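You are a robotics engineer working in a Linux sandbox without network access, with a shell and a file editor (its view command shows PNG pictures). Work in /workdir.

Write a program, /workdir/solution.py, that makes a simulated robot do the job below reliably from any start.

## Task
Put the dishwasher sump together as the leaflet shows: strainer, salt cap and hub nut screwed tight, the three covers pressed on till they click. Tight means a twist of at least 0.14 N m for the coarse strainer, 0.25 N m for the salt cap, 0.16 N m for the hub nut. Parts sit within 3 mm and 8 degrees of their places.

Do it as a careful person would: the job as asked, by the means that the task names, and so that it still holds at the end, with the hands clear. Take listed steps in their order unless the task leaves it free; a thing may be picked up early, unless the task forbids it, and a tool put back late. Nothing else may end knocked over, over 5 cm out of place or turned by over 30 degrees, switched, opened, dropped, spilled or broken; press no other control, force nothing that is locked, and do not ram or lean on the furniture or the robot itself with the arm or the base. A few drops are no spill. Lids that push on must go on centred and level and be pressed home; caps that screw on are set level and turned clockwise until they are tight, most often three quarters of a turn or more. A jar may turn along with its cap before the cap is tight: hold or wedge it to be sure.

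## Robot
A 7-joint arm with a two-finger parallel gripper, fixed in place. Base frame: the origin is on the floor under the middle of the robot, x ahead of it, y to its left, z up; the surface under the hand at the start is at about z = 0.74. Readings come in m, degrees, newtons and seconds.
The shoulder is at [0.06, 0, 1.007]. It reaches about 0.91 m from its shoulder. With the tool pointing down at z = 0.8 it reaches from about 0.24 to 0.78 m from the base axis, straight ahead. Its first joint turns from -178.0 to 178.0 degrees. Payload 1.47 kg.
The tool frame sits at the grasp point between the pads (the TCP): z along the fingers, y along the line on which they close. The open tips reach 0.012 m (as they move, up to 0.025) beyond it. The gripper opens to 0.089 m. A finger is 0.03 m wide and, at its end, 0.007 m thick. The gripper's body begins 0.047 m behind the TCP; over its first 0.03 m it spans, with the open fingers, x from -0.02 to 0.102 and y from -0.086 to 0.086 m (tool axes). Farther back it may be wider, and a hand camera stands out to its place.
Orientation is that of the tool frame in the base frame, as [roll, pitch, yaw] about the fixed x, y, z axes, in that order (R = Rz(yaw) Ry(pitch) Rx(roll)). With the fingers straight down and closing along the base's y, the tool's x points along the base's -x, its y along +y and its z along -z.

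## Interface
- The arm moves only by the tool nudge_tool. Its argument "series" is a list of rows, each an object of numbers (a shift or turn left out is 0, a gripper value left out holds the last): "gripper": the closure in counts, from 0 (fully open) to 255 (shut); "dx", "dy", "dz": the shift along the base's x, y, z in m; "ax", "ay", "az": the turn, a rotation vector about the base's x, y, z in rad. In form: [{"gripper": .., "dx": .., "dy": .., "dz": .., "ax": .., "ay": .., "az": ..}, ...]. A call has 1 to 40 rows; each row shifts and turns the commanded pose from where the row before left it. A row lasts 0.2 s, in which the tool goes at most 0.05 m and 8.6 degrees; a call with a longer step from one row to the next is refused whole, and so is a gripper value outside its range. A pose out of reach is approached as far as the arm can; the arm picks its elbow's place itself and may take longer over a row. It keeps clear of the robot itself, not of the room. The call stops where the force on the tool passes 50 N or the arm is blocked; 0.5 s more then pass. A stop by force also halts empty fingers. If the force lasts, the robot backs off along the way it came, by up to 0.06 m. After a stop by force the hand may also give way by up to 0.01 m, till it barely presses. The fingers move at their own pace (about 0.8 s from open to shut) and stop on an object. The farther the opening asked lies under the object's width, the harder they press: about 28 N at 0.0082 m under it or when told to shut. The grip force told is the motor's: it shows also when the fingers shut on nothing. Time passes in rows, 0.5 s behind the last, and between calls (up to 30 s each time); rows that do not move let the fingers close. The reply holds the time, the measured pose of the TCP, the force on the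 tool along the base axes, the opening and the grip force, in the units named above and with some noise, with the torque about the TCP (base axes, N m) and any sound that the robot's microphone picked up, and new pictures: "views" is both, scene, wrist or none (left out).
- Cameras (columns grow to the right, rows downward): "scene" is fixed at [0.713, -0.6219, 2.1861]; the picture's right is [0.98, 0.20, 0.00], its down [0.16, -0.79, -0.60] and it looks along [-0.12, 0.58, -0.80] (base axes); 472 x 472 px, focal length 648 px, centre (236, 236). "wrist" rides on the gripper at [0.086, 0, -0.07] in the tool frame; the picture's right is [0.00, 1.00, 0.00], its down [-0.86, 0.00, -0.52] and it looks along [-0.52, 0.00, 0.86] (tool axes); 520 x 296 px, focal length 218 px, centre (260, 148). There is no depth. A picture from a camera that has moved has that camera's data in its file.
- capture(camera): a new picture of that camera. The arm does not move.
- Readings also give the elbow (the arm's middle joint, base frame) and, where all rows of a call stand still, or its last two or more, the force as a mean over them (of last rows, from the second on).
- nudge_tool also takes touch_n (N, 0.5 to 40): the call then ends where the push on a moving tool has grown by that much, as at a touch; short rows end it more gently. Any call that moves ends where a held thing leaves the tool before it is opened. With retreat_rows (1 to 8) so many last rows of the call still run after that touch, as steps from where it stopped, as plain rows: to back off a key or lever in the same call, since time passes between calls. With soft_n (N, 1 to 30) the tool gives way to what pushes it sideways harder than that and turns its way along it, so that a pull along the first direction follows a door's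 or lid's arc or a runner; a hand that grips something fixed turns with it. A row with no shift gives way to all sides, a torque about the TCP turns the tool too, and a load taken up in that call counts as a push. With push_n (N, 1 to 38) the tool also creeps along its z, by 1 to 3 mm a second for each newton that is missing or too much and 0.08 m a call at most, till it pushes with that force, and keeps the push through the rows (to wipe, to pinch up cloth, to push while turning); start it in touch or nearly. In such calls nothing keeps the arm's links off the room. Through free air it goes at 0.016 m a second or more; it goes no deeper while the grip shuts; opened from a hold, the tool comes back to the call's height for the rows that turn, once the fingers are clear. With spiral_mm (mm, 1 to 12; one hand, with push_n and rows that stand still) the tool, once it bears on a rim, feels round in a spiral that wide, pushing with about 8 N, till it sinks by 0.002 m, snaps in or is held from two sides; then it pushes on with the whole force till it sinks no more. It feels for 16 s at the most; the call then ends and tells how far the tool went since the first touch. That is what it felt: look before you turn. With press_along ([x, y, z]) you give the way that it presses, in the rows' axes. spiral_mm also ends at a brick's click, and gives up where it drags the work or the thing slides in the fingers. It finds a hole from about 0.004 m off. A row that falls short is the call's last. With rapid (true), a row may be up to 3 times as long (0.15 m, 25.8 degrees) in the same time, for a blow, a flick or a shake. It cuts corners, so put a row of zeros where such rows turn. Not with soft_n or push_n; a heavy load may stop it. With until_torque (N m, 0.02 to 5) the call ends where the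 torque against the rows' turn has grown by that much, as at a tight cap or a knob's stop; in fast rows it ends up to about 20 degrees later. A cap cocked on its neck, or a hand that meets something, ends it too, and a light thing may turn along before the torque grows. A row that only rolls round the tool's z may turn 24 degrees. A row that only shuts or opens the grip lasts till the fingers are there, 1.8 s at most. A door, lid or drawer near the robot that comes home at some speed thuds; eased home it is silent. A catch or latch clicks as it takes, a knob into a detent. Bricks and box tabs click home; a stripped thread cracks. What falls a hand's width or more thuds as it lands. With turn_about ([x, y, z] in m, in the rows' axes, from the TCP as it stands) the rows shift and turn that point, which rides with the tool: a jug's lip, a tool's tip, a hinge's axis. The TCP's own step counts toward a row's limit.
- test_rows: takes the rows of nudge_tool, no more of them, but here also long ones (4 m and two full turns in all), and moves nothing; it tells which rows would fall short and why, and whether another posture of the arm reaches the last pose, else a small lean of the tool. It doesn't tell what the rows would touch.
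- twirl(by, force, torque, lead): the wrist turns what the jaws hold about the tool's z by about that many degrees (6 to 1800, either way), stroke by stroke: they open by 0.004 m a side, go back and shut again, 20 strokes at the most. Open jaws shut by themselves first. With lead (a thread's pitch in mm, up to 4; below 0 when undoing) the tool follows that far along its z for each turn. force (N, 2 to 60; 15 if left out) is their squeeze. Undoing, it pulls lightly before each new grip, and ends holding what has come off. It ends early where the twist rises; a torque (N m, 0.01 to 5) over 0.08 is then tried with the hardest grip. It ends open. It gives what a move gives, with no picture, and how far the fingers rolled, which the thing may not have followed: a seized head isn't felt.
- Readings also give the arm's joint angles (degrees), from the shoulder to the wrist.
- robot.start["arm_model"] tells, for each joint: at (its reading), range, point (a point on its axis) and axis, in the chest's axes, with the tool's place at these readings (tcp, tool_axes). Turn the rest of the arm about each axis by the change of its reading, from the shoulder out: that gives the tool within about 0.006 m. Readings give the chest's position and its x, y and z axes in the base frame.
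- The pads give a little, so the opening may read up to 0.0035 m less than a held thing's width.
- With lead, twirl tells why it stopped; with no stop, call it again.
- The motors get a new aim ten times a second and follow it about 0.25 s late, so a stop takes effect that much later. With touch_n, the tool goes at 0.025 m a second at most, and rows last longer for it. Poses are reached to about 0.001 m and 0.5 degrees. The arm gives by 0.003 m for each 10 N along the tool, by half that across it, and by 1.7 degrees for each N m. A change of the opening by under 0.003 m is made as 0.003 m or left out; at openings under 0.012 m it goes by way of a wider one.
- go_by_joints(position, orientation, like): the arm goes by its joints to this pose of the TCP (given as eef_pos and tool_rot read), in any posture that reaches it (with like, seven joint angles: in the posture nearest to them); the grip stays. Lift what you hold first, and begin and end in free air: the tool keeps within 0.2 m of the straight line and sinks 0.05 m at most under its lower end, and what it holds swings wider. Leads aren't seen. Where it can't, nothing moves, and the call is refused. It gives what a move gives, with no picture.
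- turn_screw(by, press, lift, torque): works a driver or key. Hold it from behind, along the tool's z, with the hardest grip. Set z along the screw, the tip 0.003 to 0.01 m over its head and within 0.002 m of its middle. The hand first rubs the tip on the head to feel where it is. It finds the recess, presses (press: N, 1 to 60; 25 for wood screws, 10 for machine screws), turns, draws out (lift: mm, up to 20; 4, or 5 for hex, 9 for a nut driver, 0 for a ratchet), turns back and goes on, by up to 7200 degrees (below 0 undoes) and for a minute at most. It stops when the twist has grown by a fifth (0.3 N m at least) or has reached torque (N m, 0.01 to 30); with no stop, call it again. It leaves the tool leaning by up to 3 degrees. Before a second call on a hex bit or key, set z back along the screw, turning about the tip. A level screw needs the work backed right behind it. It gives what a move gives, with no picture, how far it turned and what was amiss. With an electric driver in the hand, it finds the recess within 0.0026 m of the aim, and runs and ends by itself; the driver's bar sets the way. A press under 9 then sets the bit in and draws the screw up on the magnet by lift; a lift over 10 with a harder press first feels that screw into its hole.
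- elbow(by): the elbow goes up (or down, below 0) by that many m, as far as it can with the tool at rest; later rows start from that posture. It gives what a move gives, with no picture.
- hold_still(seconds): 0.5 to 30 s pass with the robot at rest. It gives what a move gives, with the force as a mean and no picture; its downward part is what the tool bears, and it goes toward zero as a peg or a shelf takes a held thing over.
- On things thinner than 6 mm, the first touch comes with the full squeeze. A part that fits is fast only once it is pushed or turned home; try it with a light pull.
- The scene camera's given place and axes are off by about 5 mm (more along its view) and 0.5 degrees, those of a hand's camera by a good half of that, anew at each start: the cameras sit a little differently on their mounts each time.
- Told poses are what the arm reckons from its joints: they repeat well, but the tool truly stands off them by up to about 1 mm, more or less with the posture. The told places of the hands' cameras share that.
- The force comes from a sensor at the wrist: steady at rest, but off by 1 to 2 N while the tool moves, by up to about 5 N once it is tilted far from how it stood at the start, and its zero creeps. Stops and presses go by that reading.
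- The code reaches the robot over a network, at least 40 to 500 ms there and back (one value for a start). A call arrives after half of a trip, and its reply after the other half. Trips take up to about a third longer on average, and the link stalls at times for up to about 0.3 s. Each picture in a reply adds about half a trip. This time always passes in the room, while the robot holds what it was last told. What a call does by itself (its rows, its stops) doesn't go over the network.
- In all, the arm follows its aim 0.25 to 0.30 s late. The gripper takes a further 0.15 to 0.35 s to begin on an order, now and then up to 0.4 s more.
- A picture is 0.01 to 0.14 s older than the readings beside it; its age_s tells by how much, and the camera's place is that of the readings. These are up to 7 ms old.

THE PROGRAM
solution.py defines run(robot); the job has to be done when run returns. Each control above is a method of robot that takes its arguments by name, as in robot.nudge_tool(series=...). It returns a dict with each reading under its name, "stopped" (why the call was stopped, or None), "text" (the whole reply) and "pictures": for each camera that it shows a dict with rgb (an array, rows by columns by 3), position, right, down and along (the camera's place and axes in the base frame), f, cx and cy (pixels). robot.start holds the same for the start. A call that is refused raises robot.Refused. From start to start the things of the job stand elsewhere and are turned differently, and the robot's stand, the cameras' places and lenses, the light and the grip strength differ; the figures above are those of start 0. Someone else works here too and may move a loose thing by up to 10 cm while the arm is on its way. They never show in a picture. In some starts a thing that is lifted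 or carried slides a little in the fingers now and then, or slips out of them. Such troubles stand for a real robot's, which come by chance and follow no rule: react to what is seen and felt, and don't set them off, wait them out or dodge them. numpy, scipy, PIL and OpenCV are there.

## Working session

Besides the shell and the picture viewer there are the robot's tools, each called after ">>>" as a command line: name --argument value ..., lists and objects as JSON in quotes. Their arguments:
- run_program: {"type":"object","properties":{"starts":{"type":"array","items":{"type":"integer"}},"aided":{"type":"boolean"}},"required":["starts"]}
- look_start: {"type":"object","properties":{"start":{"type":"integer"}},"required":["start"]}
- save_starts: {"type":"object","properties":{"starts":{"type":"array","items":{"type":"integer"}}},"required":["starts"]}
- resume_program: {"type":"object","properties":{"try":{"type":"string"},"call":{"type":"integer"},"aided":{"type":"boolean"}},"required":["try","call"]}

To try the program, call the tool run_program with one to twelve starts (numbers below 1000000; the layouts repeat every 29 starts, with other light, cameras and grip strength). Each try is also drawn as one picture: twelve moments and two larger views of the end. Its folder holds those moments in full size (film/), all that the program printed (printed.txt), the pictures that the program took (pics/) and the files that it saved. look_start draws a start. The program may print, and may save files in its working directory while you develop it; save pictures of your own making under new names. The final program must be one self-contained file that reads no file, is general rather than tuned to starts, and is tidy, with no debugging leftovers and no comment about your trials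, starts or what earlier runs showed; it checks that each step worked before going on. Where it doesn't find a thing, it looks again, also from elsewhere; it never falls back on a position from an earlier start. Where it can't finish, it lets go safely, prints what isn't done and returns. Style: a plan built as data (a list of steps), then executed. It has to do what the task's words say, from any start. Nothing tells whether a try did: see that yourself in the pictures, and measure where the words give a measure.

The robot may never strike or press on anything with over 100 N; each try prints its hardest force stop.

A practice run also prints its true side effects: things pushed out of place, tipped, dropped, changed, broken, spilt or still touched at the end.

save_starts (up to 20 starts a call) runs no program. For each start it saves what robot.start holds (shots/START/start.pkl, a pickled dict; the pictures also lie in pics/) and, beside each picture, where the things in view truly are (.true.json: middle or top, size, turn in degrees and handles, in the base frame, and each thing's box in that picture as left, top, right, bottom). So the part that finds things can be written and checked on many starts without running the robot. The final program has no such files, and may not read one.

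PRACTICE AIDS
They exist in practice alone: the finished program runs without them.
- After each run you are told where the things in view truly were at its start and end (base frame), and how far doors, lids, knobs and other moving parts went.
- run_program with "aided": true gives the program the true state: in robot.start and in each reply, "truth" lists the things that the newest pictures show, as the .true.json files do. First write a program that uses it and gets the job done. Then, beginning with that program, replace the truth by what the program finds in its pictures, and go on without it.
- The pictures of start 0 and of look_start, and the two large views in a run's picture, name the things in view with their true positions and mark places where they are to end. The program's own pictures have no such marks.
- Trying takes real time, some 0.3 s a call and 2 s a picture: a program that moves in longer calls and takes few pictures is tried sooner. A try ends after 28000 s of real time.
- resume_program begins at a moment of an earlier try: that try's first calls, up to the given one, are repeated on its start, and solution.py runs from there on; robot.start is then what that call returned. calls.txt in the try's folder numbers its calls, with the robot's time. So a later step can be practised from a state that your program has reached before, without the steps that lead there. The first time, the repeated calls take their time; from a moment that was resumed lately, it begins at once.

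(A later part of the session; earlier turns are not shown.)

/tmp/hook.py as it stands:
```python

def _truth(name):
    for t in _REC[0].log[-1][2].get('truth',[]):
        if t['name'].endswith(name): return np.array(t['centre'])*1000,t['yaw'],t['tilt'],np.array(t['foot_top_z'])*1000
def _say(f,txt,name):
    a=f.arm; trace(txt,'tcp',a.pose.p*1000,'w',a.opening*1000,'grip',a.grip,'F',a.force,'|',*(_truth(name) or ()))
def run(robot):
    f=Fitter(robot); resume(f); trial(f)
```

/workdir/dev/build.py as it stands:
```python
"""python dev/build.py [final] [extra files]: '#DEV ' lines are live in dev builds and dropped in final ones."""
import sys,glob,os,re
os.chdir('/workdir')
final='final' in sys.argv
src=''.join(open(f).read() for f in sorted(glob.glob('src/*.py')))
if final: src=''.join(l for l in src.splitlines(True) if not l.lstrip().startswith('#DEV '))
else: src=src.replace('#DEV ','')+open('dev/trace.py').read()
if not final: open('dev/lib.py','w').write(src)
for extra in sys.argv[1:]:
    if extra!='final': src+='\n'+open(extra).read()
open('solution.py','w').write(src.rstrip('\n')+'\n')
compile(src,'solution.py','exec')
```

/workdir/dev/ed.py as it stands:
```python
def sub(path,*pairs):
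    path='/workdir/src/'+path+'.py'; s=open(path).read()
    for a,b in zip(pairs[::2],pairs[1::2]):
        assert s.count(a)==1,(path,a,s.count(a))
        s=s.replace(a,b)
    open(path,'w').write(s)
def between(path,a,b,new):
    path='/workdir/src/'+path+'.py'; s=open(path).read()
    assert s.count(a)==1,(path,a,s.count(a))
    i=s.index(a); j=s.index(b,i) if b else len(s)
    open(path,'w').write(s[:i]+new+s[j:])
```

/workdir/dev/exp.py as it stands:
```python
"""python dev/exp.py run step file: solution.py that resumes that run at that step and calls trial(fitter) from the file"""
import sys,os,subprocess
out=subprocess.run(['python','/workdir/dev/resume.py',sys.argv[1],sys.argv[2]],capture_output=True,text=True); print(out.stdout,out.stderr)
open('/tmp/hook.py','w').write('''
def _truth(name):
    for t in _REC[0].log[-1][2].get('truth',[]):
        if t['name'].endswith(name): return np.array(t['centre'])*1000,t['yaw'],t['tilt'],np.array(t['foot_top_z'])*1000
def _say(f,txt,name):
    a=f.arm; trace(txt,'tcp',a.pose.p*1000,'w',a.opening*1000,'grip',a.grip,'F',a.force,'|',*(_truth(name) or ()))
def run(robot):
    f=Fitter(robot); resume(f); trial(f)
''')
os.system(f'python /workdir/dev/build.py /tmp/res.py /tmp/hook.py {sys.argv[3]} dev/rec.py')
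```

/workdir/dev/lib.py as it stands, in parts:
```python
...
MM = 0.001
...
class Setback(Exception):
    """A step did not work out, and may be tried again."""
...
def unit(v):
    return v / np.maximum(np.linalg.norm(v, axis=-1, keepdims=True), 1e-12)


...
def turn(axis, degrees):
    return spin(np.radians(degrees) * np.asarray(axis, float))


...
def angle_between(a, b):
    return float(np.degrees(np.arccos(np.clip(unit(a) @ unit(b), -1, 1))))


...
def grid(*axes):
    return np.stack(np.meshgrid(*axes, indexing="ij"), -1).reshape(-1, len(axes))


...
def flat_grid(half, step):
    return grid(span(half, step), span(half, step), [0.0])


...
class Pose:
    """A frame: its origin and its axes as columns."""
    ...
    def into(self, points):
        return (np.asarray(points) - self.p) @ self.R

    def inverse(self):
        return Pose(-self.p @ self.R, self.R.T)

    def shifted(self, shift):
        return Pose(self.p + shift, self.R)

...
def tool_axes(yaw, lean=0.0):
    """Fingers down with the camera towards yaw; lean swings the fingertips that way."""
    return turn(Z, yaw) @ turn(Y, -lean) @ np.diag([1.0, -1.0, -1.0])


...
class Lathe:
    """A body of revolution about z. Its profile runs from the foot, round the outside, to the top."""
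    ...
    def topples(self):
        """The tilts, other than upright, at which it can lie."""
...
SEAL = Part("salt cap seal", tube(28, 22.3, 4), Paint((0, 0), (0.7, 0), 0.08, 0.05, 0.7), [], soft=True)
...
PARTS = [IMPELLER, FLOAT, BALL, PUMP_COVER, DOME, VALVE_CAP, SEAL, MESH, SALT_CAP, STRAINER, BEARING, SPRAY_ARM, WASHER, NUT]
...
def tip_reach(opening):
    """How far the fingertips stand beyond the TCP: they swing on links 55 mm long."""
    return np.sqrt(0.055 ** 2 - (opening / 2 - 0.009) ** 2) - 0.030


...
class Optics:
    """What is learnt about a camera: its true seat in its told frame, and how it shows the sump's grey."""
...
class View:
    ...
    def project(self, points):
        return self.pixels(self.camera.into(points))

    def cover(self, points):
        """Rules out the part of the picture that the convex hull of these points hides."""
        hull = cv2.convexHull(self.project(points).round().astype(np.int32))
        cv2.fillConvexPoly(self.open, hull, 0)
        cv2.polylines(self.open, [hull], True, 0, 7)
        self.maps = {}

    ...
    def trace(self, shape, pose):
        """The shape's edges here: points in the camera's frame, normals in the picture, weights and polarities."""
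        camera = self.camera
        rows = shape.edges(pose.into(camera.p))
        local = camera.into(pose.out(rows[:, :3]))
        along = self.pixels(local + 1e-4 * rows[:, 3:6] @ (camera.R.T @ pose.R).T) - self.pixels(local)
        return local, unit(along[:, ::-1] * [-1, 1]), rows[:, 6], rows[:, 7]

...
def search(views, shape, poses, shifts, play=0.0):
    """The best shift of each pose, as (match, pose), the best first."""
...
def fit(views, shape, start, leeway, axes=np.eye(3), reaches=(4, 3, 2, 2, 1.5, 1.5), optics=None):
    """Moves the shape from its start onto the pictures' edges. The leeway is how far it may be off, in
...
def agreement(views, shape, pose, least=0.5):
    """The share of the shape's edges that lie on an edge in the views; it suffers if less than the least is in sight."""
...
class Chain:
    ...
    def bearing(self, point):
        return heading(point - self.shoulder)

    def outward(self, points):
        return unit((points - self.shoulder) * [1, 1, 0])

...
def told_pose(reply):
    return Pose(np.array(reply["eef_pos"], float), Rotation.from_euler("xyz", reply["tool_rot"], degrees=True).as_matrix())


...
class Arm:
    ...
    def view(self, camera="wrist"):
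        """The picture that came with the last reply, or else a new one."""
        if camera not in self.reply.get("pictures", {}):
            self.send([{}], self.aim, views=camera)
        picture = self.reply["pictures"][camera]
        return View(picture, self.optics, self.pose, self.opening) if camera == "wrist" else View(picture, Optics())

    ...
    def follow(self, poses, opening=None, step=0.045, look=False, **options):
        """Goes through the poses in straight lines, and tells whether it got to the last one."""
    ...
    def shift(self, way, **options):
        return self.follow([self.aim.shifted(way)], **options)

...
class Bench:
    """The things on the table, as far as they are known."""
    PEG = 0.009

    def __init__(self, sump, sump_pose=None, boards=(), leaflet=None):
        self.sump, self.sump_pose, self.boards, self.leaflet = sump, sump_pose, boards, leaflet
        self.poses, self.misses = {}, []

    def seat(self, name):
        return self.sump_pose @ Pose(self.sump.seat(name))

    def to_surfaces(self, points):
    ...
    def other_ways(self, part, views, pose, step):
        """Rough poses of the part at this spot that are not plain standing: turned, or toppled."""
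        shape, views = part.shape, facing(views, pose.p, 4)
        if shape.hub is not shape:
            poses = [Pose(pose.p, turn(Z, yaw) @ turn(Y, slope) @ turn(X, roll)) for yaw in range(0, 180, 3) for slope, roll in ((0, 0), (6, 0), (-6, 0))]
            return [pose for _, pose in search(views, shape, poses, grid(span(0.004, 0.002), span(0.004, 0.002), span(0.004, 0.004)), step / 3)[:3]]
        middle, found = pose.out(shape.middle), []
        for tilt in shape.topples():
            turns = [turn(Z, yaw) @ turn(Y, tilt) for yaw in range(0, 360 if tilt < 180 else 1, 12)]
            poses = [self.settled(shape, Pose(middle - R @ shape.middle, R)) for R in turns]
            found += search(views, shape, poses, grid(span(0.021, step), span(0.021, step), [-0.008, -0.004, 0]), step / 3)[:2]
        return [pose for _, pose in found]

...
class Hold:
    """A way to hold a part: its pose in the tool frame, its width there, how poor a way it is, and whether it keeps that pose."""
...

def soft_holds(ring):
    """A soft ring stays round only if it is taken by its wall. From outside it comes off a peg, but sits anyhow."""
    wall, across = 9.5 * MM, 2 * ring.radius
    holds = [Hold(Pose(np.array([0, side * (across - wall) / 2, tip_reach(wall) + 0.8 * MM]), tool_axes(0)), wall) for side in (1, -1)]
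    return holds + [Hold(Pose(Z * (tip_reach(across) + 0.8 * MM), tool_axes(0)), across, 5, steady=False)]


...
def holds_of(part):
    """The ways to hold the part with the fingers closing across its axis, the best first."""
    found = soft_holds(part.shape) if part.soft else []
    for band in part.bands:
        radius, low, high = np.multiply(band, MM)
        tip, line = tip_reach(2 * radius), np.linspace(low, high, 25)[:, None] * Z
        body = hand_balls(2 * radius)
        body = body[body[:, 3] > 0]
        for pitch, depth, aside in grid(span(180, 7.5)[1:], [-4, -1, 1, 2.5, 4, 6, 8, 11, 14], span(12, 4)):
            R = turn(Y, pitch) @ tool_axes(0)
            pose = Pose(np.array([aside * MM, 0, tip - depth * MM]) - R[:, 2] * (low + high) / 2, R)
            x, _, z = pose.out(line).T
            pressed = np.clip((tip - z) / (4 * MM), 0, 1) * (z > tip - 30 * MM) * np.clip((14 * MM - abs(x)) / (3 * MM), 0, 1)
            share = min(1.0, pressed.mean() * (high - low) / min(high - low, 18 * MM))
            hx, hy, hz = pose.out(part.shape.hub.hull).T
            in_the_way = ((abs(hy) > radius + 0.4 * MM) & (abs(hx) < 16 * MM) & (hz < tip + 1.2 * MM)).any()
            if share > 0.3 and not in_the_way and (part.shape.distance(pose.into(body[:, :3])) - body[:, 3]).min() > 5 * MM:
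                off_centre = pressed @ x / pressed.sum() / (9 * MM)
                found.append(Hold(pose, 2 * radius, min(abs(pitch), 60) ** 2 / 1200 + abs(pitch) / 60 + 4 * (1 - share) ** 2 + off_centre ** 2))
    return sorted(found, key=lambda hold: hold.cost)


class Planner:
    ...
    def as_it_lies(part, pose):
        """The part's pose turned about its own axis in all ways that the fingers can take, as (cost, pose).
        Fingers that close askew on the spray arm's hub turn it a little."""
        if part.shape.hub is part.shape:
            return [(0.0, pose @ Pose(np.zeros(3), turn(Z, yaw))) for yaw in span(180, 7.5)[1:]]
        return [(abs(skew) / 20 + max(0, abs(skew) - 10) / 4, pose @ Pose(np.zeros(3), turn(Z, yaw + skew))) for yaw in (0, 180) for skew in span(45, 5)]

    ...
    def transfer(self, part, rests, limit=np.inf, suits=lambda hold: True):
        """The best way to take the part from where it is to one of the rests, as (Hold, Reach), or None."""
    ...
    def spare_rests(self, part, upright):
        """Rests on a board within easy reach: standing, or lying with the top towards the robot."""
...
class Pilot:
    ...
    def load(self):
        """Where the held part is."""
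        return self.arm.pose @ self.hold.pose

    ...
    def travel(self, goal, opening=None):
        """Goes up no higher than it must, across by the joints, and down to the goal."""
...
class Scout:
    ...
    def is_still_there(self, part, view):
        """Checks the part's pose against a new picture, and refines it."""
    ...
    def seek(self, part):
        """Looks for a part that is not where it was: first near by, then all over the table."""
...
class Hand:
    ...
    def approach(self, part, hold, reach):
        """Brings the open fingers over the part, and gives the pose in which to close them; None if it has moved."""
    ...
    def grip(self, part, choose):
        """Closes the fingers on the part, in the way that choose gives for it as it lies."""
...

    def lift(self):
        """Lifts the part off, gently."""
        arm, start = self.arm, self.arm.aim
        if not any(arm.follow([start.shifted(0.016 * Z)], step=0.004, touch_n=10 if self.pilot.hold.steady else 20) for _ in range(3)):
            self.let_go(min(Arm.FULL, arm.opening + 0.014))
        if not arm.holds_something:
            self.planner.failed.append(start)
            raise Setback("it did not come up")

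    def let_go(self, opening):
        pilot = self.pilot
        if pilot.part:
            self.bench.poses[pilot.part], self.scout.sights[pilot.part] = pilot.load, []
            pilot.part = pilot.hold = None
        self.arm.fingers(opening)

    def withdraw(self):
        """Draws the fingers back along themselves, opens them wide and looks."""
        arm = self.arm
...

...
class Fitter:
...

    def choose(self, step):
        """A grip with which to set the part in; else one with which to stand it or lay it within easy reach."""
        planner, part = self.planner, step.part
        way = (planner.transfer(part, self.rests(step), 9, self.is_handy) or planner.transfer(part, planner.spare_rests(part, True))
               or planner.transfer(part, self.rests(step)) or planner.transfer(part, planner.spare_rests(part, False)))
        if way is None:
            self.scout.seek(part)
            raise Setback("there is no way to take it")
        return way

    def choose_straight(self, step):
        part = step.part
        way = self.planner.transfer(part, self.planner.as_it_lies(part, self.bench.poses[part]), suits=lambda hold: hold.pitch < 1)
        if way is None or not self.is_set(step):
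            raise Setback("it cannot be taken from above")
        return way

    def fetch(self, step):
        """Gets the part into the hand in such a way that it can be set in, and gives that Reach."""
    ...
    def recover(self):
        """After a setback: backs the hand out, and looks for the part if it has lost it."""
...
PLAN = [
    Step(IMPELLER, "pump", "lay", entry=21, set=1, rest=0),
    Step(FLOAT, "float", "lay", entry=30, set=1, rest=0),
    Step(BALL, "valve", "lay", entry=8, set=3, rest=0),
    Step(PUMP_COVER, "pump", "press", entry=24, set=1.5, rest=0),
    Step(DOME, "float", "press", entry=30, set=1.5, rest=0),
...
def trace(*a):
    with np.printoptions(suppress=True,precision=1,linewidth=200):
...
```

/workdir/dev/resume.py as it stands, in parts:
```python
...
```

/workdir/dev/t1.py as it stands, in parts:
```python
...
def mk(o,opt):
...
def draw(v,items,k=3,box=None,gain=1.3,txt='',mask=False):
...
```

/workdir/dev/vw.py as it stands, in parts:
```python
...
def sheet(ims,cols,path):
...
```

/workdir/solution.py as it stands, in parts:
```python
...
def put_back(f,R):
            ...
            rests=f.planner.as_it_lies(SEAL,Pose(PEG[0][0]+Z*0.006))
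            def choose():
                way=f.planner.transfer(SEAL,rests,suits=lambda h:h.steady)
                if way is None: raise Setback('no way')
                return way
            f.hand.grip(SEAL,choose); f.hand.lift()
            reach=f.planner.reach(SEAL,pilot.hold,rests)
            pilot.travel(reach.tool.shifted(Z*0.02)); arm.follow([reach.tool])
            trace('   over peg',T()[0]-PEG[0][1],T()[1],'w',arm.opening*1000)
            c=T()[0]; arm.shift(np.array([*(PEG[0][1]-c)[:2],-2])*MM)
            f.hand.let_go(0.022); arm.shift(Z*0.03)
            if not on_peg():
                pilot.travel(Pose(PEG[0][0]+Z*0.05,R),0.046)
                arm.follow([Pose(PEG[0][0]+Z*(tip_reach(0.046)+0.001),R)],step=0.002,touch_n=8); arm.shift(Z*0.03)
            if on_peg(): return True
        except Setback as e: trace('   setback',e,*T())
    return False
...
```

View /workdir/v/a.png

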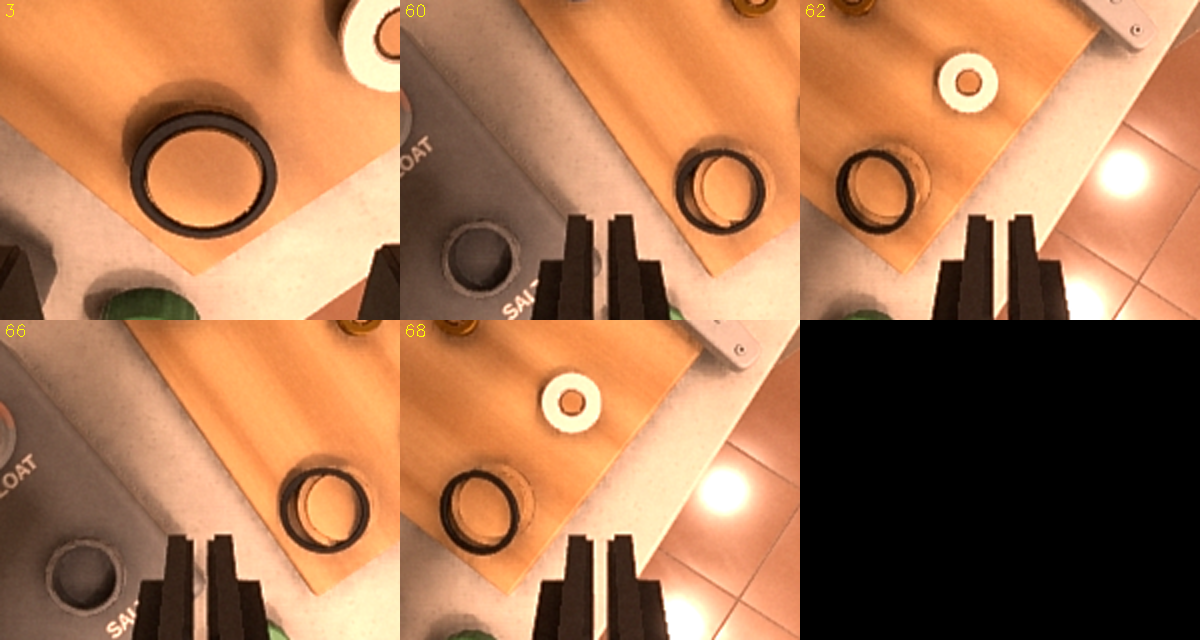

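```bash
cd /workdir && cat > /tmp/s_common.py <<'EOF'
def T(): 
    c,yaw,tilt,ft=_truth('seal'); return c,tilt,ft
def row(f,tag=''):
    a=f.arm; c,tilt,ft=T()
    return f"{tag}F{np.round(a.force,0)+0} [{ft[0]:.0f},{ft[1]:.0f}] t{tilt} d{np.linalg.norm((c*MM-PEG[0])[:2])*1000:.0f}"
PEG=[None]
BOSS=Lathe([(0,0),(26,0),(26,9),(21,9),(21,12),(0,12)],[(26,9),(21,12)])
def prepare(f):
    arm=f.arm; arm.aim=arm.pose
    PEG[0]=f.bench.poses[SEAL].p*[1,1,0]+Z*0.761
def on_peg():
    c,tilt,ft=T(); return tilt<2 and ft[1]<766.5 and ft[0]>760
def put_back(f):
    arm,pilot=f.arm,f.pilot
    rests=f.planner.as_it_lies(SEAL,Pose(PEG[0]+Z*0.005))
    reach=f.planner.reach(SEAL,pilot.hold,rests)
    pilot.travel(Pose(PEG[0]+Z*0.09+0.05*arm.chain.outward(PEG[0]),tool_axes(arm.chain.bearing(PEG[0])+140)))
    v=arm.view(); v.cover(pilot.load.out(SEAL.shape.hull))
    q=search([v],BOSS,[Pose(PEG[0]-Z*0.009)],flat_grid(0.012,0.001))[0][1]
    q=fit([v],BOSS,q,(3,3,0,0,0,0)); trace('   peg moved',(q.p+Z*0.009-PEG[0])*1000,agreement([v],BOSS,q))
    move=q.p+Z*0.009-PEG[0]; PEG[0]=PEG[0]+move
    f.bench.boards=[(b,p.shifted(move) if len(b.knobs)>1 else p) for b,p in f.bench.boards]
    pilot.travel(reach.tool.shifted(Z*0.02+move)); arm.follow([reach.tool.shifted(move)])
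    c=T()[0]; trace('   over peg',c-PEG[0]*1000,T()[1],'w',arm.opening*1000)
    arm.shift(np.array([*(PEG[0]*1000-c)[:2],-1.5])*MM)
    f.hand.let_go(0.022); arm.shift(Z*0.03)
    if not on_peg():
        R=tool_axes(arm.chain.bearing(PEG[0]))
        pilot.travel(Pose(PEG[0]+Z*0.05,R),0.046)
        arm.follow([Pose(PEG[0]+Z*(tip_reach(0.046)+0.001),R)],step=0.002,touch_n=8); arm.shift(Z*0.03)
    f.bench.poses[SEAL]=Pose(PEG[0].copy())
    return on_peg()
def wall(f):
    f.scout.seek(SEAL)
    trace('   lies',*T(),'seen',f.bench.poses[SEAL].out(SEAL.shape.middle)*1000,f.bench.poses[SEAL].tilt)
    rests=f.planner.as_it_lies(SEAL,Pose(PEG[0]+Z*0.005))
    def choose():
        way=f.planner.transfer(SEAL,rests,suits=lambda h:h.steady)
        if way is None: raise Setback('no way')
        return way
    f.hand.grip(SEAL,choose); f.hand.lift()
    trace('   held',*T(),'model',f.pilot.load.out(SEAL.shape.middle)*1000,f.pilot.load.tilt)
EOF
cat /tmp/s_common.py > /tmp/e8.py; cat >> /tmp/e8.py <<'EOF'
def hook(f,side,roll,deep,inner,push):
    arm=f.arm; w=0.024
    p=f.bench.poses[SEAL].p
    yaw=arm.chain.bearing(p)
    R=tool_axes(yaw)@turn(X,side*roll)
    s=1 if R[2,1]<0 else -1
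    out=unit(s*R[:,1]*[1,1,0]); edge=np.array([0,s*w/2,tip_reach(w)])
    at=lambda r,z:Pose(p+out*r*MM+Z*z*MM-R@edge,R)
    f.pilot.travel(at(50,35),w)
    ok=f.scout.is_still_there(SEAL,arm.view()); p=f.bench.poses[SEAL].p
    o=[]
    arm.follow([at(33,4),at(31,-deep)],step=0.005)
    arm.follow([at(inner,-deep)],step=0.002); o.append(row(f))
    arm.follow([at(inner-0.5,1.5),at(inner-2,4.5)],step=0.0015); o.append(row(f))
    arm.follow([at(inner-2-push,4.8)],step=0.002); o.append(row(f))
    arm.follow([at(32,5.5),at(45,35)],step=0.005); o.append(row(f))
    trace('HOOK',side,roll,deep,inner,push,ok,' | '.join(o))
def trial(f):
    prepare(f)
    for v in ((1,45,1.2,25.8,4),(-1,45,1.2,25.8,4),(1,45,2,25.3,5),(-1,45,0.5,26.3,5),(1,35,1.2,25.8,4),(-1,35,1.2,25.8,4),(1,45,1.2,26.8,5),(-1,45,2.5,25.8,4)):
        try:
            hook(f,*v)
            if on_peg(): continue
            wall(f)
            if not put_back(f): trace('not back',T()); break
        except Setback as e:
            trace('setback',e,*T()); break
EOF
python dev/exp.py 022_start2 6 /tmp/e8.py
```

```text
call 130
 
```

>>> resume_program --try "022_start2" --call 130 --aided true

```text
start 2: the program ran to its end; ended at 318 s after 13 calls; force stops 0; side effects: none; picture: runs/025_start2/film.png
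truly, at the start (base frame, m): dishwasher sump middle [0.512, 0.215, 0.811], turned -45.0 degrees; pump impeller middle [0.115, 0.465, 0.752], turned 104.0 degrees; mesh filter middle [0.35, 0.344, 0.771], turned -51.0 degrees; flood float middle [0.47, 0.439, 0.751], turned 125.0 degrees; salt cap seal middle [0.596, -0.035, 0.763], turned -52.0 degrees; bearing ring middle [0.647, -0.1, 0.763], turned -52.0 degrees; spray arm middle [0.754, -0.154, 0.761], turned -149.0 degrees; thrust washer middle [0.722, -0.042, 0.762], turned -52.0 degrees; valve cap middle [0.219, 0.466, 0.766], turned -45.0 degrees; pump cover middle [0.272, 0.413, 0.767], turned -45.0 degrees; coarse strainer middle [0.352, 0.168, 0.768], turned 36.0 degrees; float dome middle [0.335, 0.527, 0.772], turned -60.0 degrees; salt cap middle [0.491, 0.001, 0.751], turned 6.0 degrees; hub nut middle [0.733, 0.075, 0.762], turned 76.0 degrees; sump parts board middle [0.275, 0.409, 0.748], turned -45.0 degrees; sump leaflet middle [0.72, 0.422, 0.873], turned -47.0 degrees
truly, at the end (base frame, m): dishwasher sump middle [0.512, 0.215, 0.811], turned -45.0 degrees; mesh filter middle [0.35, 0.344, 0.771], turned -51.0 degrees; flood float middle [0.625, 0.187, 0.789], turned 102.0 degrees; salt cap seal middle [0.589, -0.024, 0.763], turned -36.0 degrees; bearing ring middle [0.647, -0.098, 0.763], turned -52.0 degrees; spray arm middle [0.753, -0.153, 0.761], turned -150.0 degrees; thrust washer middle [0.722, -0.04, 0.762], turned -53.0 degrees; pump cover middle [0.471, 0.174, 0.794], turned -98.0 degrees; coarse strainer middle [0.352, 0.168, 0.768], turned 36.0 degrees; float dome middle [0.625, 0.187, 0.798], turned -105.0 degrees; salt cap middle [0.491, 0.001, 0.751], turned 6.0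 degrees; hub nut middle [0.734, 0.076, 0.762], turned 75.0 degrees; spray arm board middle [0.717, -0.034, 0.752], turned -53.0 degrees
```

```bash
cd /workdir && cut -c1-330 runs/025_start2/log.txt | grep -v "travel\|plan"
```

```text
[3] close look salt cap seal 0.62 [-1.1  1.1  0.3] 0.00 0.00
[8] HOOK 1 45 1.20 25.80 4 True F[ 1. -3.  1.] [761,765] t0 d2 | F[ 1. -1.  1.] [759,769] t5 d4 | F[ 1. -1.  1.] [750,776] t19 d12 | F[ 1. -1.  1.] [750,776] t19 d12
[13] seen salt cap seal 0.74 [590.9 -24.  759.3] 16.45
[13]    lies [589. -24. 763.] 19 [750. 776.] seen [590.5 -23.6 761.2] 16.45
[13] setback no way [589. -24. 763.] 19 [750. 776.]
[13] wall 16.84 cpu 0.61 pics 4
```

```bash
cd /workdir && cat dev/ed.py
python - <<'EOF'
import sys; sys.path.insert(0,'dev')
from ed import *
between('h_grips','def soft_holds(ring):','@cache','''def wall_holds(ring):
    """A soft ring stays round only if it is taken by its wall; one that lies aslant, at its high side."""
    wall, holds = 9.5 * MM, []
    for side, slant in grid([1, -1], [0, 7, 14, 21]):
        R = turn(X, side * slant)
        inner_tip = np.array([0, side * wall / 2, tip_reach(wall) + 0.8 * MM])
        holds.append(Hold(Pose(inner_tip + R @ Y * side * (ring.radius - wall), R @ tool_axes(0)), wall, slant / 7, steady=not slant))
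    return holds


''')
sub('h_grips','soft_holds(part.shape)','wall_holds(part.shape)')
sub('g_world','for tilt in shape.topples():\n            turns','for tilt in shape.topples() + [self.ASLANT] * part.soft:\n            turns')
sub('g_world','    PEG = 0.009\n','    PEG, ASLANT = 0.009, 19\n')
sub('g_world','[-0.008, -0.004, 0]), step / 3)[:2]','np.array([-0.008, -0.004, 0]) + 0.004 * part.soft), step / 3)[:2]')
sub('k_job','''    def lift(self):''','''    def prise(self, ring):
        """Gets a slanting fingertip under a ring that fits round its peg, and tips the ring up over the peg."""
        arm, radius, R = self.arm, ring.shape.radius, turn(X, 45) @ tool_axes(0)
        edge = np.array([0, 0.012, tip_reach(0.024)])
        holds = [Hold(Pose(edge - R @ [0, -radius - 3 * MM, -1.5 * MM], R), 0.010)]
        holds.append(Hold(Pose(np.zeros(3), turn(Z, 180)) @ holds[0].pose, 0.010))
        lies = self.planner.as_it_lies(ring, self.bench.poses[ring])
        ways = [(hold, reach) for hold in holds if (reach := self.planner.reach(ring, hold, lies))]
        if not ways:
            raise Setback("there is no way to get under it")
        hold, reach = min(ways, key=lambda way: way[1].cost)
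        self.planner.failed.append(reach.tool)
        if tool := self.approach(ring, hold, reach):
            inward = unit(tool.axis * [1, 1, 0])
            path = [tool.shifted((across * inward + up * Z) * MM) for across, up in ((0, 0), (4.5, 0), (5.5, 3), (7, 6), (11, 6.3), (-2, 7))]
            arm.follow([tool @ Pose(-0.01 * Z)], 0.024)
            arm.follow(path, step=0.002, touch_n=12)
            self.withdraw()
        self.scout.seek(ring)

    def lift(self):''')
EOF
grep -n "def sub" -A8 dev/ed.py | head -3; python - <<'EOF'
import os; os.system('cd /workdir && python dev/build.py')
import sys; sys.path.insert(0,'/workdir/dev')
from lib import *
R=turn(X,45)@tool_axes(0); edge=np.array([0,0.012,tip_reach(0.024)])
pose=Pose(edge-R@[0,-0.031,-0.0015],R)
t=pose.inverse()
print('tool axis in ring frame',t.axis,'edge',t.out(edge)*1000,'other',t.out(edge*[1,-1,1])*1000)
for h in holds_of(SEAL): print(h.pose.p*1000,h.pose.axis,h.cost,h.steady)
EOF
```

```text
def sub(path,*pairs):
    path='/workdir/src/'+path+'.py'; s=open(path).read()
    for a,b in zip(pairs[::2],pairs[1::2]):
        assert s.count(a)==1,(path,a,s.count(a))
        s=s.replace(a,b)
    open(path,'w').write(s)
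def between(path,a,b,new):
    path='/workdir/src/'+path+'.py'; s=open(path).read()
    assert s.count(a)==1,(path,a,s.count(a))
    i=s.index(a); j=s.index(b,i) if b else len(s)
    open(path,'w').write(s[:i]+new+s[j:])
1:def sub(path,*pairs):
2-    path='/workdir/src/'+path+'.py'; s=open(path).read()
3-    for a,b in zip(pairs[::2],pairs[1::2]):
tool axis in ring frame [ 0.         -0.70710678 -0.70710678] edge [  0.  -31.   -1.5] other [  0.         -14.02943725 -18.47056275]
[ 0.        23.25      25.6355496] [ 0.  0. -1.] 0.0 True
[  0.        -23.25       25.6355496] [ 0.  0. -1.] 0.0 True
[ 0.         23.11210381 27.89013245] [ 0.          0.12186934 -0.99254615] 1.0 False
[  0.         -23.11210381  27.89013245] [ 0.         -0.12186934 -0.99254615] 1.0 False
[ 0.         22.70047094 30.11110467] [ 0.          0.2419219  -0.97029573] 2.0 False
[  0.         -22.70047094  30.11110467] [ 0.         -0.2419219  -0.97029573] 2.0 False
[ 0.         22.02123789 32.26535667] [ 0.          0.35836795 -0.93358043] 3.0 False
[  0.         -22.02123789  32.26535667] [ 0.         -0.35836795 -0.93358043] 3.0 False
```

```bash
cd /workdir && python - <<'EOF'
import sys; sys.path.insert(0,'dev')
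from ed import *
sub('k_job','turn(X, 45) @ tool_axes(0)','turn(X, -45) @ tool_axes(0)')
between('k_job','    def choose(self, step):','    def choose_straight','''    def choose(self, step):
        """A grip with which to set the part in; else one with which to stand it or lay it within easy reach."""
        planner, part = self.planner, step.part
        for last in (False, True):
            way = (planner.transfer(part, self.rests(step), 9, self.is_handy) or planner.transfer(part, planner.spare_rests(part, True))
                   or planner.transfer(part, self.rests(step)) or planner.transfer(part, planner.spare_rests(part, False)))
            if way:
                return way
            if part.soft and not last:
                self.hand.prise(part)
            else:
                self.scout.seek(part)
        raise Setback("there is no way to take it")

''')
sub('k_job','touch_n=10 if self.pilot.hold.steady else 20','touch_n=10')
EOF
cat /tmp/s_common.py > /tmp/e8.py; cat >> /tmp/e8.py <<'EOF'
def trial(f):
    prepare(f); step=PLAN[6]
    for n in range(8):
        try:
            f.hand.grip(SEAL,lambda:f.choose(step)); trace('   first grip',f.pilot.hold.steady,*T()); f.hand.lift()
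            trace('   held',*T(),'model',f.pilot.load.out(SEAL.shape.middle)*1000,f.pilot.load.tilt)
            f.fetch(step)
            trace('   held',*T(),'model',f.pilot.load.out(SEAL.shape.middle)*1000,f.pilot.load.tilt)
            if not put_back(f): trace('not back',*T()); f.scout.seek(SEAL)
            f.planner.failed=f.planner.failed[-2:]
        except Setback as e:
            trace('setback',e,*T()); f.recover()
EOF
python dev/exp.py 022_start2 6 /tmp/e8.py
```

```text
call 130
 
```

>>> resume_program --try "022_start2" --call 130 --aided true

```text
start 2: the program ran to its end; ended at 518 s after 109 calls; force stops 0; side effects: sump base is still touched; picture: runs/026_start2/film.png
truly, at the start (base frame, m): dishwasher sump middle [0.512, 0.215, 0.811], turned -45.0 degrees; pump impeller middle [0.115, 0.465, 0.752], turned 104.0 degrees; mesh filter middle [0.35, 0.344, 0.771], turned -51.0 degrees; flood float middle [0.47, 0.439, 0.751], turned 125.0 degrees; salt cap seal middle [0.596, -0.035, 0.763], turned -52.0 degrees; bearing ring middle [0.647, -0.1, 0.763], turned -52.0 degrees; spray arm middle [0.754, -0.154, 0.761], turned -149.0 degrees; thrust washer middle [0.722, -0.042, 0.762], turned -52.0 degrees; valve cap middle [0.219, 0.466, 0.766], turned -45.0 degrees; pump cover middle [0.272, 0.413, 0.767], turned -45.0 degrees; coarse strainer middle [0.352, 0.168, 0.768], turned 36.0 degrees; float dome middle [0.335, 0.527, 0.772], turned -60.0 degrees; salt cap middle [0.491, 0.001, 0.751], turned 6.0 degrees; hub nut middle [0.733, 0.075, 0.762], turned 76.0 degrees; sump parts board middle [0.275, 0.409, 0.748], turned -45.0 degrees; sump leaflet middle [0.72, 0.422, 0.873], turned -47.0 degrees
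truly, at the end (base frame, m): dishwasher sump middle [0.522, 0.232, 0.831], turned -43.0 degrees; mesh filter middle [0.35, 0.345, 0.771], turned -51.0 degrees; flood float middle [0.633, 0.209, 0.794], turned 93.0 degrees; salt cap seal middle [0.354, 0.309, 0.767], turned 19.0 degrees; bearing ring middle [0.647, -0.099, 0.763], turned -52.0 degrees; spray arm middle [0.754, -0.153, 0.761], turned -149.0 degrees; thrust washer middle [0.722, -0.041, 0.762], turned -52.0 degrees; valve cap middle [0.49, 0.345, 0.828], turned -74.0 degrees; pump cover middle [0.48, 0.192, 0.814], turned -97.0 degrees; coarse strainer middle [0.352, 0.168, 0.768], turned 36.0 degrees; float dome middle [0.634, 0.209, 0.803], turned -104.0 degrees; salt cap middle [0.491, 0.001, 0.751], turned 6.0 degrees; hub nut middle [0.733, 0.075, 0.762], turned 76.0 degrees; sump parts board middle [0.275, 0.409, 0.748], turned -45.0 degrees; sump leaflet middle [0.72, 0.422, 0.873], turned -47.0 degrees; dishtowel middle [0.404, 0.625, 0.768], its own corners [[0.359, 0.608, 0.741], [0.338, 0.673, 0.766], [0.327, 0.638, 0.768], [0.516, 0.569, 0.754]], 16% lying open
```

```bash
cd /workdir && cut -c1-230 runs/026_start2/log.txt | head -70
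```

```text
[0] plan salt cap seal pitch 45.00 [  0.  -11.   45.8] 0.00 0.41 24.00
[0] travel [566.4 -86.6 806.5] at 0.94
[3] close look salt cap seal 0.60 [-0.6  0.2  0.3] 0.00 0.00
[7] travel [564.   43.5 934.3] at 0.90
[10] travel [ 554.8 -105.2  934.3] at 0.85
[12] seen salt cap seal 0.78 [601.  -26.  759.7] 17.22
[12] plan salt cap seal pitch 14.00 [  0.  -22.7  30.1] 2.00 1.07 23.50
[12] travel [591.3 -42.6 821. ] at 0.86
[14] close look salt cap seal 0.70 [-0.1 -0.6  2.2] 19.00 17.22
[17] gripped [-0.1  0.6  0.5] 10.50 9.50 27.30 [ 0.5 -0.1  0.5]
[17]    first grip False [601. -26. 764.] 19 [750. 777.]
[18]    held [601. -26. 780.] 19 [767. 794.] model [601.2 -25.4 779.1] 18.84
[18] setback there is no place to put it down [601. -26. 780.] 19 [767. 794.]
[19] travel [446.7 266.7 934.4] at 0.96
[22] travel [510.5 133.  934.4] at 0.85
[24] travel [510.9 -29.2 954.4] at 0.85
[26] travel [ 668.3 -176.3  954.4] at 0.85
[28] travel [836.2 -42.7 954.4] at 0.85
[30] travel [694.6  91.  954.4] at 0.85
[32] travel [368.3 404.9 954.4] at 0.85
[34] travel [224.2 553.8 954.4] at 0.85
[36] travel [ 91.  382.2 954.4] at 0.85
[38] travel [275.5 264.  954.4] at 0.85
[40] seen salt cap seal 0.46 [405.9 256.3 777.9] 0.00
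[40] plan salt cap seal pitch 0.00 [ 0.  23.3 25.6] 0.00 1.47 23.50
[40] travel [389.5 272.7 833.6] at 0.88
[42] close look salt cap seal 0.53 [ 1.4 -0.2  0.1] 0.00 0.00
[45] gripped [ 1.5 -2.3 -0.7] 9.90 9.50 28.20 [ 0.7 -3.   3.8]
[45]    first grip True [367. 289. 767.] 76 [729. 805.]
[46]     nudge_tool {'touch_n': 10} -> [389.3 268.  803. ] F [-1.6, -1.1, 1.3] Tz -0.52 w 9.20 27.40 [] row 4: the force on the tool changed by as much as was aske
[47]     nudge_tool {'touch_n': 10} -> [387.9 267.2 803. ] F [-2.8, -3.2, -4.4] Tz -0.47 w 8.50 27.50 [] row 4: the force on the tool changed by as much as was aske
[48]    held [365. 290. 767.] 82 [729. 806.] model [408.7 256.4 797.2] 0.40
[48]    held [365. 290. 767.] 82 [729. 806.] model [408.7 256.4 797.2] 0.40
[48] travel [646.7 -36.4 851. ] at 0.93
[50]     go_by_joints {} -> [421.9 261.1 936.3] F [1.1, -1.2, -0.4] Tz 0.00 w 0.00 20.30 ['heard: thud', 'stopped: the held thing left the tool; the commanded pose is now the measured one'] the held thing left the tool; the comman
[50] setback the arm stopped on its way (the held thing left the tool; the commanded pose is now the measured one) [352. 302. 763.] 126 [730. 796.]
[53] travel [369.7 288.9 934.3] at 0.85
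[55] travel [449.8 165.6 934.3] at 0.85
[57] seen salt cap seal 0.58 [424.6 267.9 782.4] 9.73
[57] plan salt cap seal pitch 7.00 [  0.  -23.1  27.9] 1.00 2.04 16.50
[57] travel [409.  254.6 841.3] at 0.86
[59] close look salt cap seal 0.53 [ 0.8 -0.3  1.9] 9.61 9.73
[61]     nudge_tool {'touch_n': 4} -> [411.5 253.3 814.6] F [-0.37, -0.48, 3.6] Tz 0.01 w 16.30 0.10 [] row 9: the force on the tool changed by as much as was aske
[63] gripped [0.2 0.3 2.5] 0.00 9.50 22.30 [-1.  -1.1  3.5]
[63] setback the fingers did not close on it [352. 302. 763.] 126 [730. 796.]
[66] plan salt cap seal pitch 7.00 [ 0.  23.1 27.9] 1.00 4.95 16.50
[66] travel [411.9 258.2 843.3] at 0.86
[68] close look salt cap seal 0.50 [-1.1  0.8  2.4] 12.89 13.78
[71] gripped [0.2 3.7 0.9] 7.50 9.50 28.10 [-5.5 -3.6  6.3]
[71]    first grip False [352. 302. 763.] 126 [730. 796.]
[72]    held [352. 302. 763.] 126 [730. 796.] model [425.2 266.7 799.8] 12.37
[72] setback there is no place to put it down [352. 302. 763.] 126 [730. 796.]
[73] travel [446.7 266.7 934.4] at 0.88
[74]     nudge_tool {} -> [407.6 257.  880.4] F [0.08, -0.29, -1.33] Tz 0.00 w 0.00 22.90 [] row 3: the held thing left the tool; the commanded pose is 
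[74] setback the arm stopped on its way (stopped in row 3: the held thing left the tool; the commanded pose is now the measured one) [365. 298. 766.] 68 [735. 797.]
[77] travel [352.3 305.8 934.3] at 0.85
[79] travel [439.3 187.2 934.3] at 0.85
[81] seen salt cap seal 0.56 [413.  271.4 777.9] 0.00
[81] plan salt cap seal pitch 0.00 [ 0.  23.3 25.6] 0.00 1.50 23.50
[81] travel [391.5 280.3 833.6] at 0.86
[83] close look salt cap seal 0.46 [ 1. -0.  0.] 0.00 0.00
[86] gripped [ 1.9  0.  -0.7] 9.20 9.50 27.00 [-0.7 -1.7  4. ]
[86]    first grip True [354. 309. 767.] 109 [737. 797.]
[87]     nudge_tool {'touch_n': 10} -> [391.2 277.5 803.1] F [-3.0, -5.4, 2.5] Tz -0.51 w 8.80 25.50 [] row 4: the force on the tool changed by as much as was aske
[88]     nudge_tool {'touch_n': 10} -> [391.3 278.6 802.8] F [-0.6, 0.6, -2.9] Tz -0.50 w 8.80 26.20 [] row 4: the force on the tool changed by as much as was aske
[89]     nudge_tool {'touch_n': 10} -> [392.6 275.6 814.5] F [2.55, -3.42, -9.89] Tz -0.52 w 8.50 25.90 [] row 6: the force on the tool changed by as much as was aske
[90] setback it did not come up [354. 309. 767.] 109 [737. 797.]
[93] plan salt cap seal pitch 14.00 [ 0.  22.7 30.1] 2.00 1.36 23.50
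[93] travel [401.4 300.2 842.3] at 0.86
[95] close look salt cap seal 0.34 [0.5 1.1 0.5] 1.81 1.08
```

```bash
cd /workdir && cat > dev/slides.py <<'EOF'
"""python dev/slides.py run..: true pose of held parts in the tool frame, where it changes"""
import sys,pickle; sys.path.insert(0,'/workdir/dev')
from lib import *
np.set_printoptions(suppress=True,precision=0,linewidth=200)
names=[p.name for p in PARTS]
for run in sys.argv[1:]:
    L=pickle.load(open(f'/workdir/runs/{run}/log.pkl','rb')); ref=None; n_held=0
    for n,(c,k,o) in enumerate(L):
        if 'eef_pos' not in o: continue
        tool=told_pose(o); held=o['grasp_force']>15 and o['gripper_width']>0.005
        near=[(np.linalg.norm(tool.into(np.array(t['centre']))-[0,0,0.02]),t) for t in o.get('truth',[]) if t['name'] in names]
        if 'left the tool' in (o['stopped'] or '') and ref and 'seal' not in ref[0]: print(run,n,'LEFT',ref[0],'since',ref[3],c,'z',round(tool.p[2]*1000),[(t['centre'],t['tilt']) for _,t in near if t['name']==ref[0]])
        if not held or not near: ref=None; continue
        d,t=min(near,key=lambda x:x[0])
        if d>0.04: continue
        q=tool.into(np.array(t['centre']))*1000
        if ref is None or ref[0]!=t['name']: ref=(t['name'],q,t['tilt']-0,n,tool); n_held+=1; continue
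        if np.linalg.norm(q-ref[1])>2.2 and abs(o['contact_force'][2])<2:
            print(run,n,t['name'],'since',ref[3],c,'moved',q-ref[1],'tilt',ref[2],'->',t['tilt'],'tool turned',round(angle_between(tool.axis,ref[4].axis)),'z',round(tool.p[2]*1000)); ref=(t['name'],q,t['tilt'],n,tool)
    print(run,'holds',n_held)
EOF
python dev/slides.py 009_start2 009_start26 010_start2 014_start2 014_start26 022_start2 022_start26 022_start48 022_start52
```

```text
009_start2 holds 14
009_start26 holds 1
010_start2 holds 0
014_start2 holds 17
014_start26 holds 6
022_start2 holds 16
022_start26 holds 6
022_start48 47 LEFT flood float since 45 nudge_tool z 881 [([0.378, 0.604, 0.751], 0)]
022_start48 holds 26
022_start52 holds 16
```

```bash
cd /workdir && cat dev/t1.py dev/vw.py | head -60; python - <<'EOF'
import pickle
for r in ('022_start48','022_start26','022_start52','022_start2'):
    K=pickle.load(open(f'/workdir/runs/{r}/kept.pkl','rb'))
    print(r,[(n,d['name'][:8]) for n,k,d in K if k=='gauge'])
EOF
```

```text
import sys;sys.path.insert(0,'/workdir/dev')
from lib import *
from vw import *
np.set_printoptions(suppress=True,precision=2,linewidth=160)
def mk(o,opt):
    return View(o['pictures']['wrist'],opt,Pose(np.array(o['eef_pos']),Rotation.from_euler('xyz',o['tool_rot'],degrees=True).as_matrix()),o['gripper_width'])
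def draw(v,items,k=3,box=None,gain=1.3,txt='',mask=False):
    rgb=v.rgb/v.optics.grey*75
    if mask: rgb=rgb+60*(1-v.open[...,None])*np.array([1,0,0])
    im=up(rgb,k,gain=gain)
    for sh,po,col in items:
        l,n,w,_=v.trace(sh,po)
        for p in v.pixels(l): cv2.circle(im,tuple(((p+.5)*k-.5).round().astype(int).clip(-9999,9999)),1 if k>=3 else 0,col,-1)
    if box is not None:
        c,h=box; c=np.clip(c,h,[520-h,296-h]).astype(int); im=im[int((c[1]-h)*k):int((c[1]+h)*k),int((c[0]-h)*k):int((c[0]+h)*k)].copy()
    if txt: cv2.putText(im,txt,(4,14),0,0.45,(0,255,255),1)
    return im
import cv2,numpy as np,pickle
def sheet(ims,cols,path):
    h=max(i.shape[0] for i in ims);w=max(i.shape[1] for i in ims)
    ims=[cv2.copyMakeBorder(i,0,h-i.shape[0],0,w-i.shape[1],0) for i in ims]
    while len(ims)%cols: ims.append(np.zeros_like(ims[0]))
    cv2.imwrite(path,np.vstack([np.hstack(ims[r:r+cols]) for r in range(0,len(ims),cols)]))
def up(rgb,k,box=None,gain=1.,txt=''):
    im=rgb[...,::-1]
    if box is not None: im=im[max(0,box[1]):box[3],max(0,box[0]):box[2]]
    im=cv2.resize(np.clip(im*float(gain),0,255).astype(np.uint8),None,fx=k,fy=k,interpolation=cv2.INTER_CUBIC)
    if txt: cv2.putText(im,txt,(4,16),0,0.55,(0,255,255),1)
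    return im
022_start48 [(30, 'pump imp'), (34, 'pump imp'), (45, 'flood fl'), (59, 'flood fl'), (63, 'flood fl'), (76, 'valve ba'), (80, 'valve ba'), (90, 'pump cov'), (94, 'pump cov'), (111, 'float do'), (115, 'float do'), (118, 'float do'), (133, 'valve ca'), (137, 'valve ca'), (209, 'mesh fil'), (213, 'mesh fil'), (225, 'salt cap'), (229, 'salt cap'), (242, 'coarse s'), (246, 'coarse s'), (257, 'bearing '), (261, 'bearing '), (284, 'spray ar'), (288, 'spray ar'), (296, 'spray ar'), (309, 'thrust w'), (313, 'thrust w'), (327, 'hub nut'), (331, 'hub nut'), (350, 'hub nut'), (354, 'hub nut'), (364, 'hub nut'), (384, 'hub nut'), (405, 'hub nut'), (409, 'hub nut'), (419, 'hub nut')]
022_start26 [(30, 'pump imp'), (34, 'pump imp'), (44, 'flood fl'), (48, 'flood fl'), (61, 'valve ba'), (65, 'valve ba'), (68, 'valve ba'), (78, 'pump cov'), (82, 'pump cov'), (99, 'float do'), (103, 'float do'), (109, 'float do'), (115, 'float do'), (121, 'float do'), (127, 'float do'), (133, 'float do'), (139, 'float do'), (145, 'float do')]
022_start52 [(30, 'pump imp'), (34, 'pump imp'), (44, 'flood fl'), (48, 'flood fl'), (51, 'flood fl'), (64, 'valve ba'), (68, 'valve ba'), (78, 'pump cov'), (82, 'pump cov'), (98, 'float do'), (102, 'float do'), (122, 'valve ca'), (126, 'valve ca')]
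022_start2 [(30, 'pump imp'), (34, 'pump imp'), (45, 'flood fl'), (49, 'flood fl'), (59, 'valve ba'), (63, 'valve ba'), (73, 'pump cov'), (77, 'pump cov'), (94, 'float do'), (98, 'float do'), (117, 'valve ca'), (121, 'valve ca')]
```

```bash
cd /workdir && cat > dev/held.py <<'EOF'
"""python dev/held.py run n,n,.. : held part with its model at the expected pose"""
import sys;sys.path.insert(0,'/workdir/dev')
from t1 import *
def load(run):
    L=pickle.load(open(f'/workdir/runs/{run}/log.pkl','rb')); K=pickle.load(open(f'/workdir/runs/{run}/kept.pkl','rb'))
    st=[d for n,k,d in K if k=='state'][0]
    return L,K,Optics(Pose(*st['seat']),st['grey'])
BY={p.name:p for p in PARTS}
if __name__=='__main__':
    ims=[]
    for run,ns in zip(sys.argv[1::2],sys.argv[2::2]):
        L,K,opt=load(run)
        for n in map(int,ns.split(',')):
            d=[d for m,k,d in K if m==n and k=='gauge'][0]; v=mk(L[n][2],opt); part=BY[d['name']]; pose=Pose(*d['before'])
            ims.append(draw(v,[(part.shape,pose,(0,255,255))],2.5,(v.project(pose.out(part.shape.middle)),75),gain=1.6,txt=f'{n}'))
    sheet(ims,4,'/workdir/v/a.png')
EOF
python dev/held.py 022_start48 30,59,90,111,133,209,225,242,257,327,350,405
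```

```text
(no output)
```

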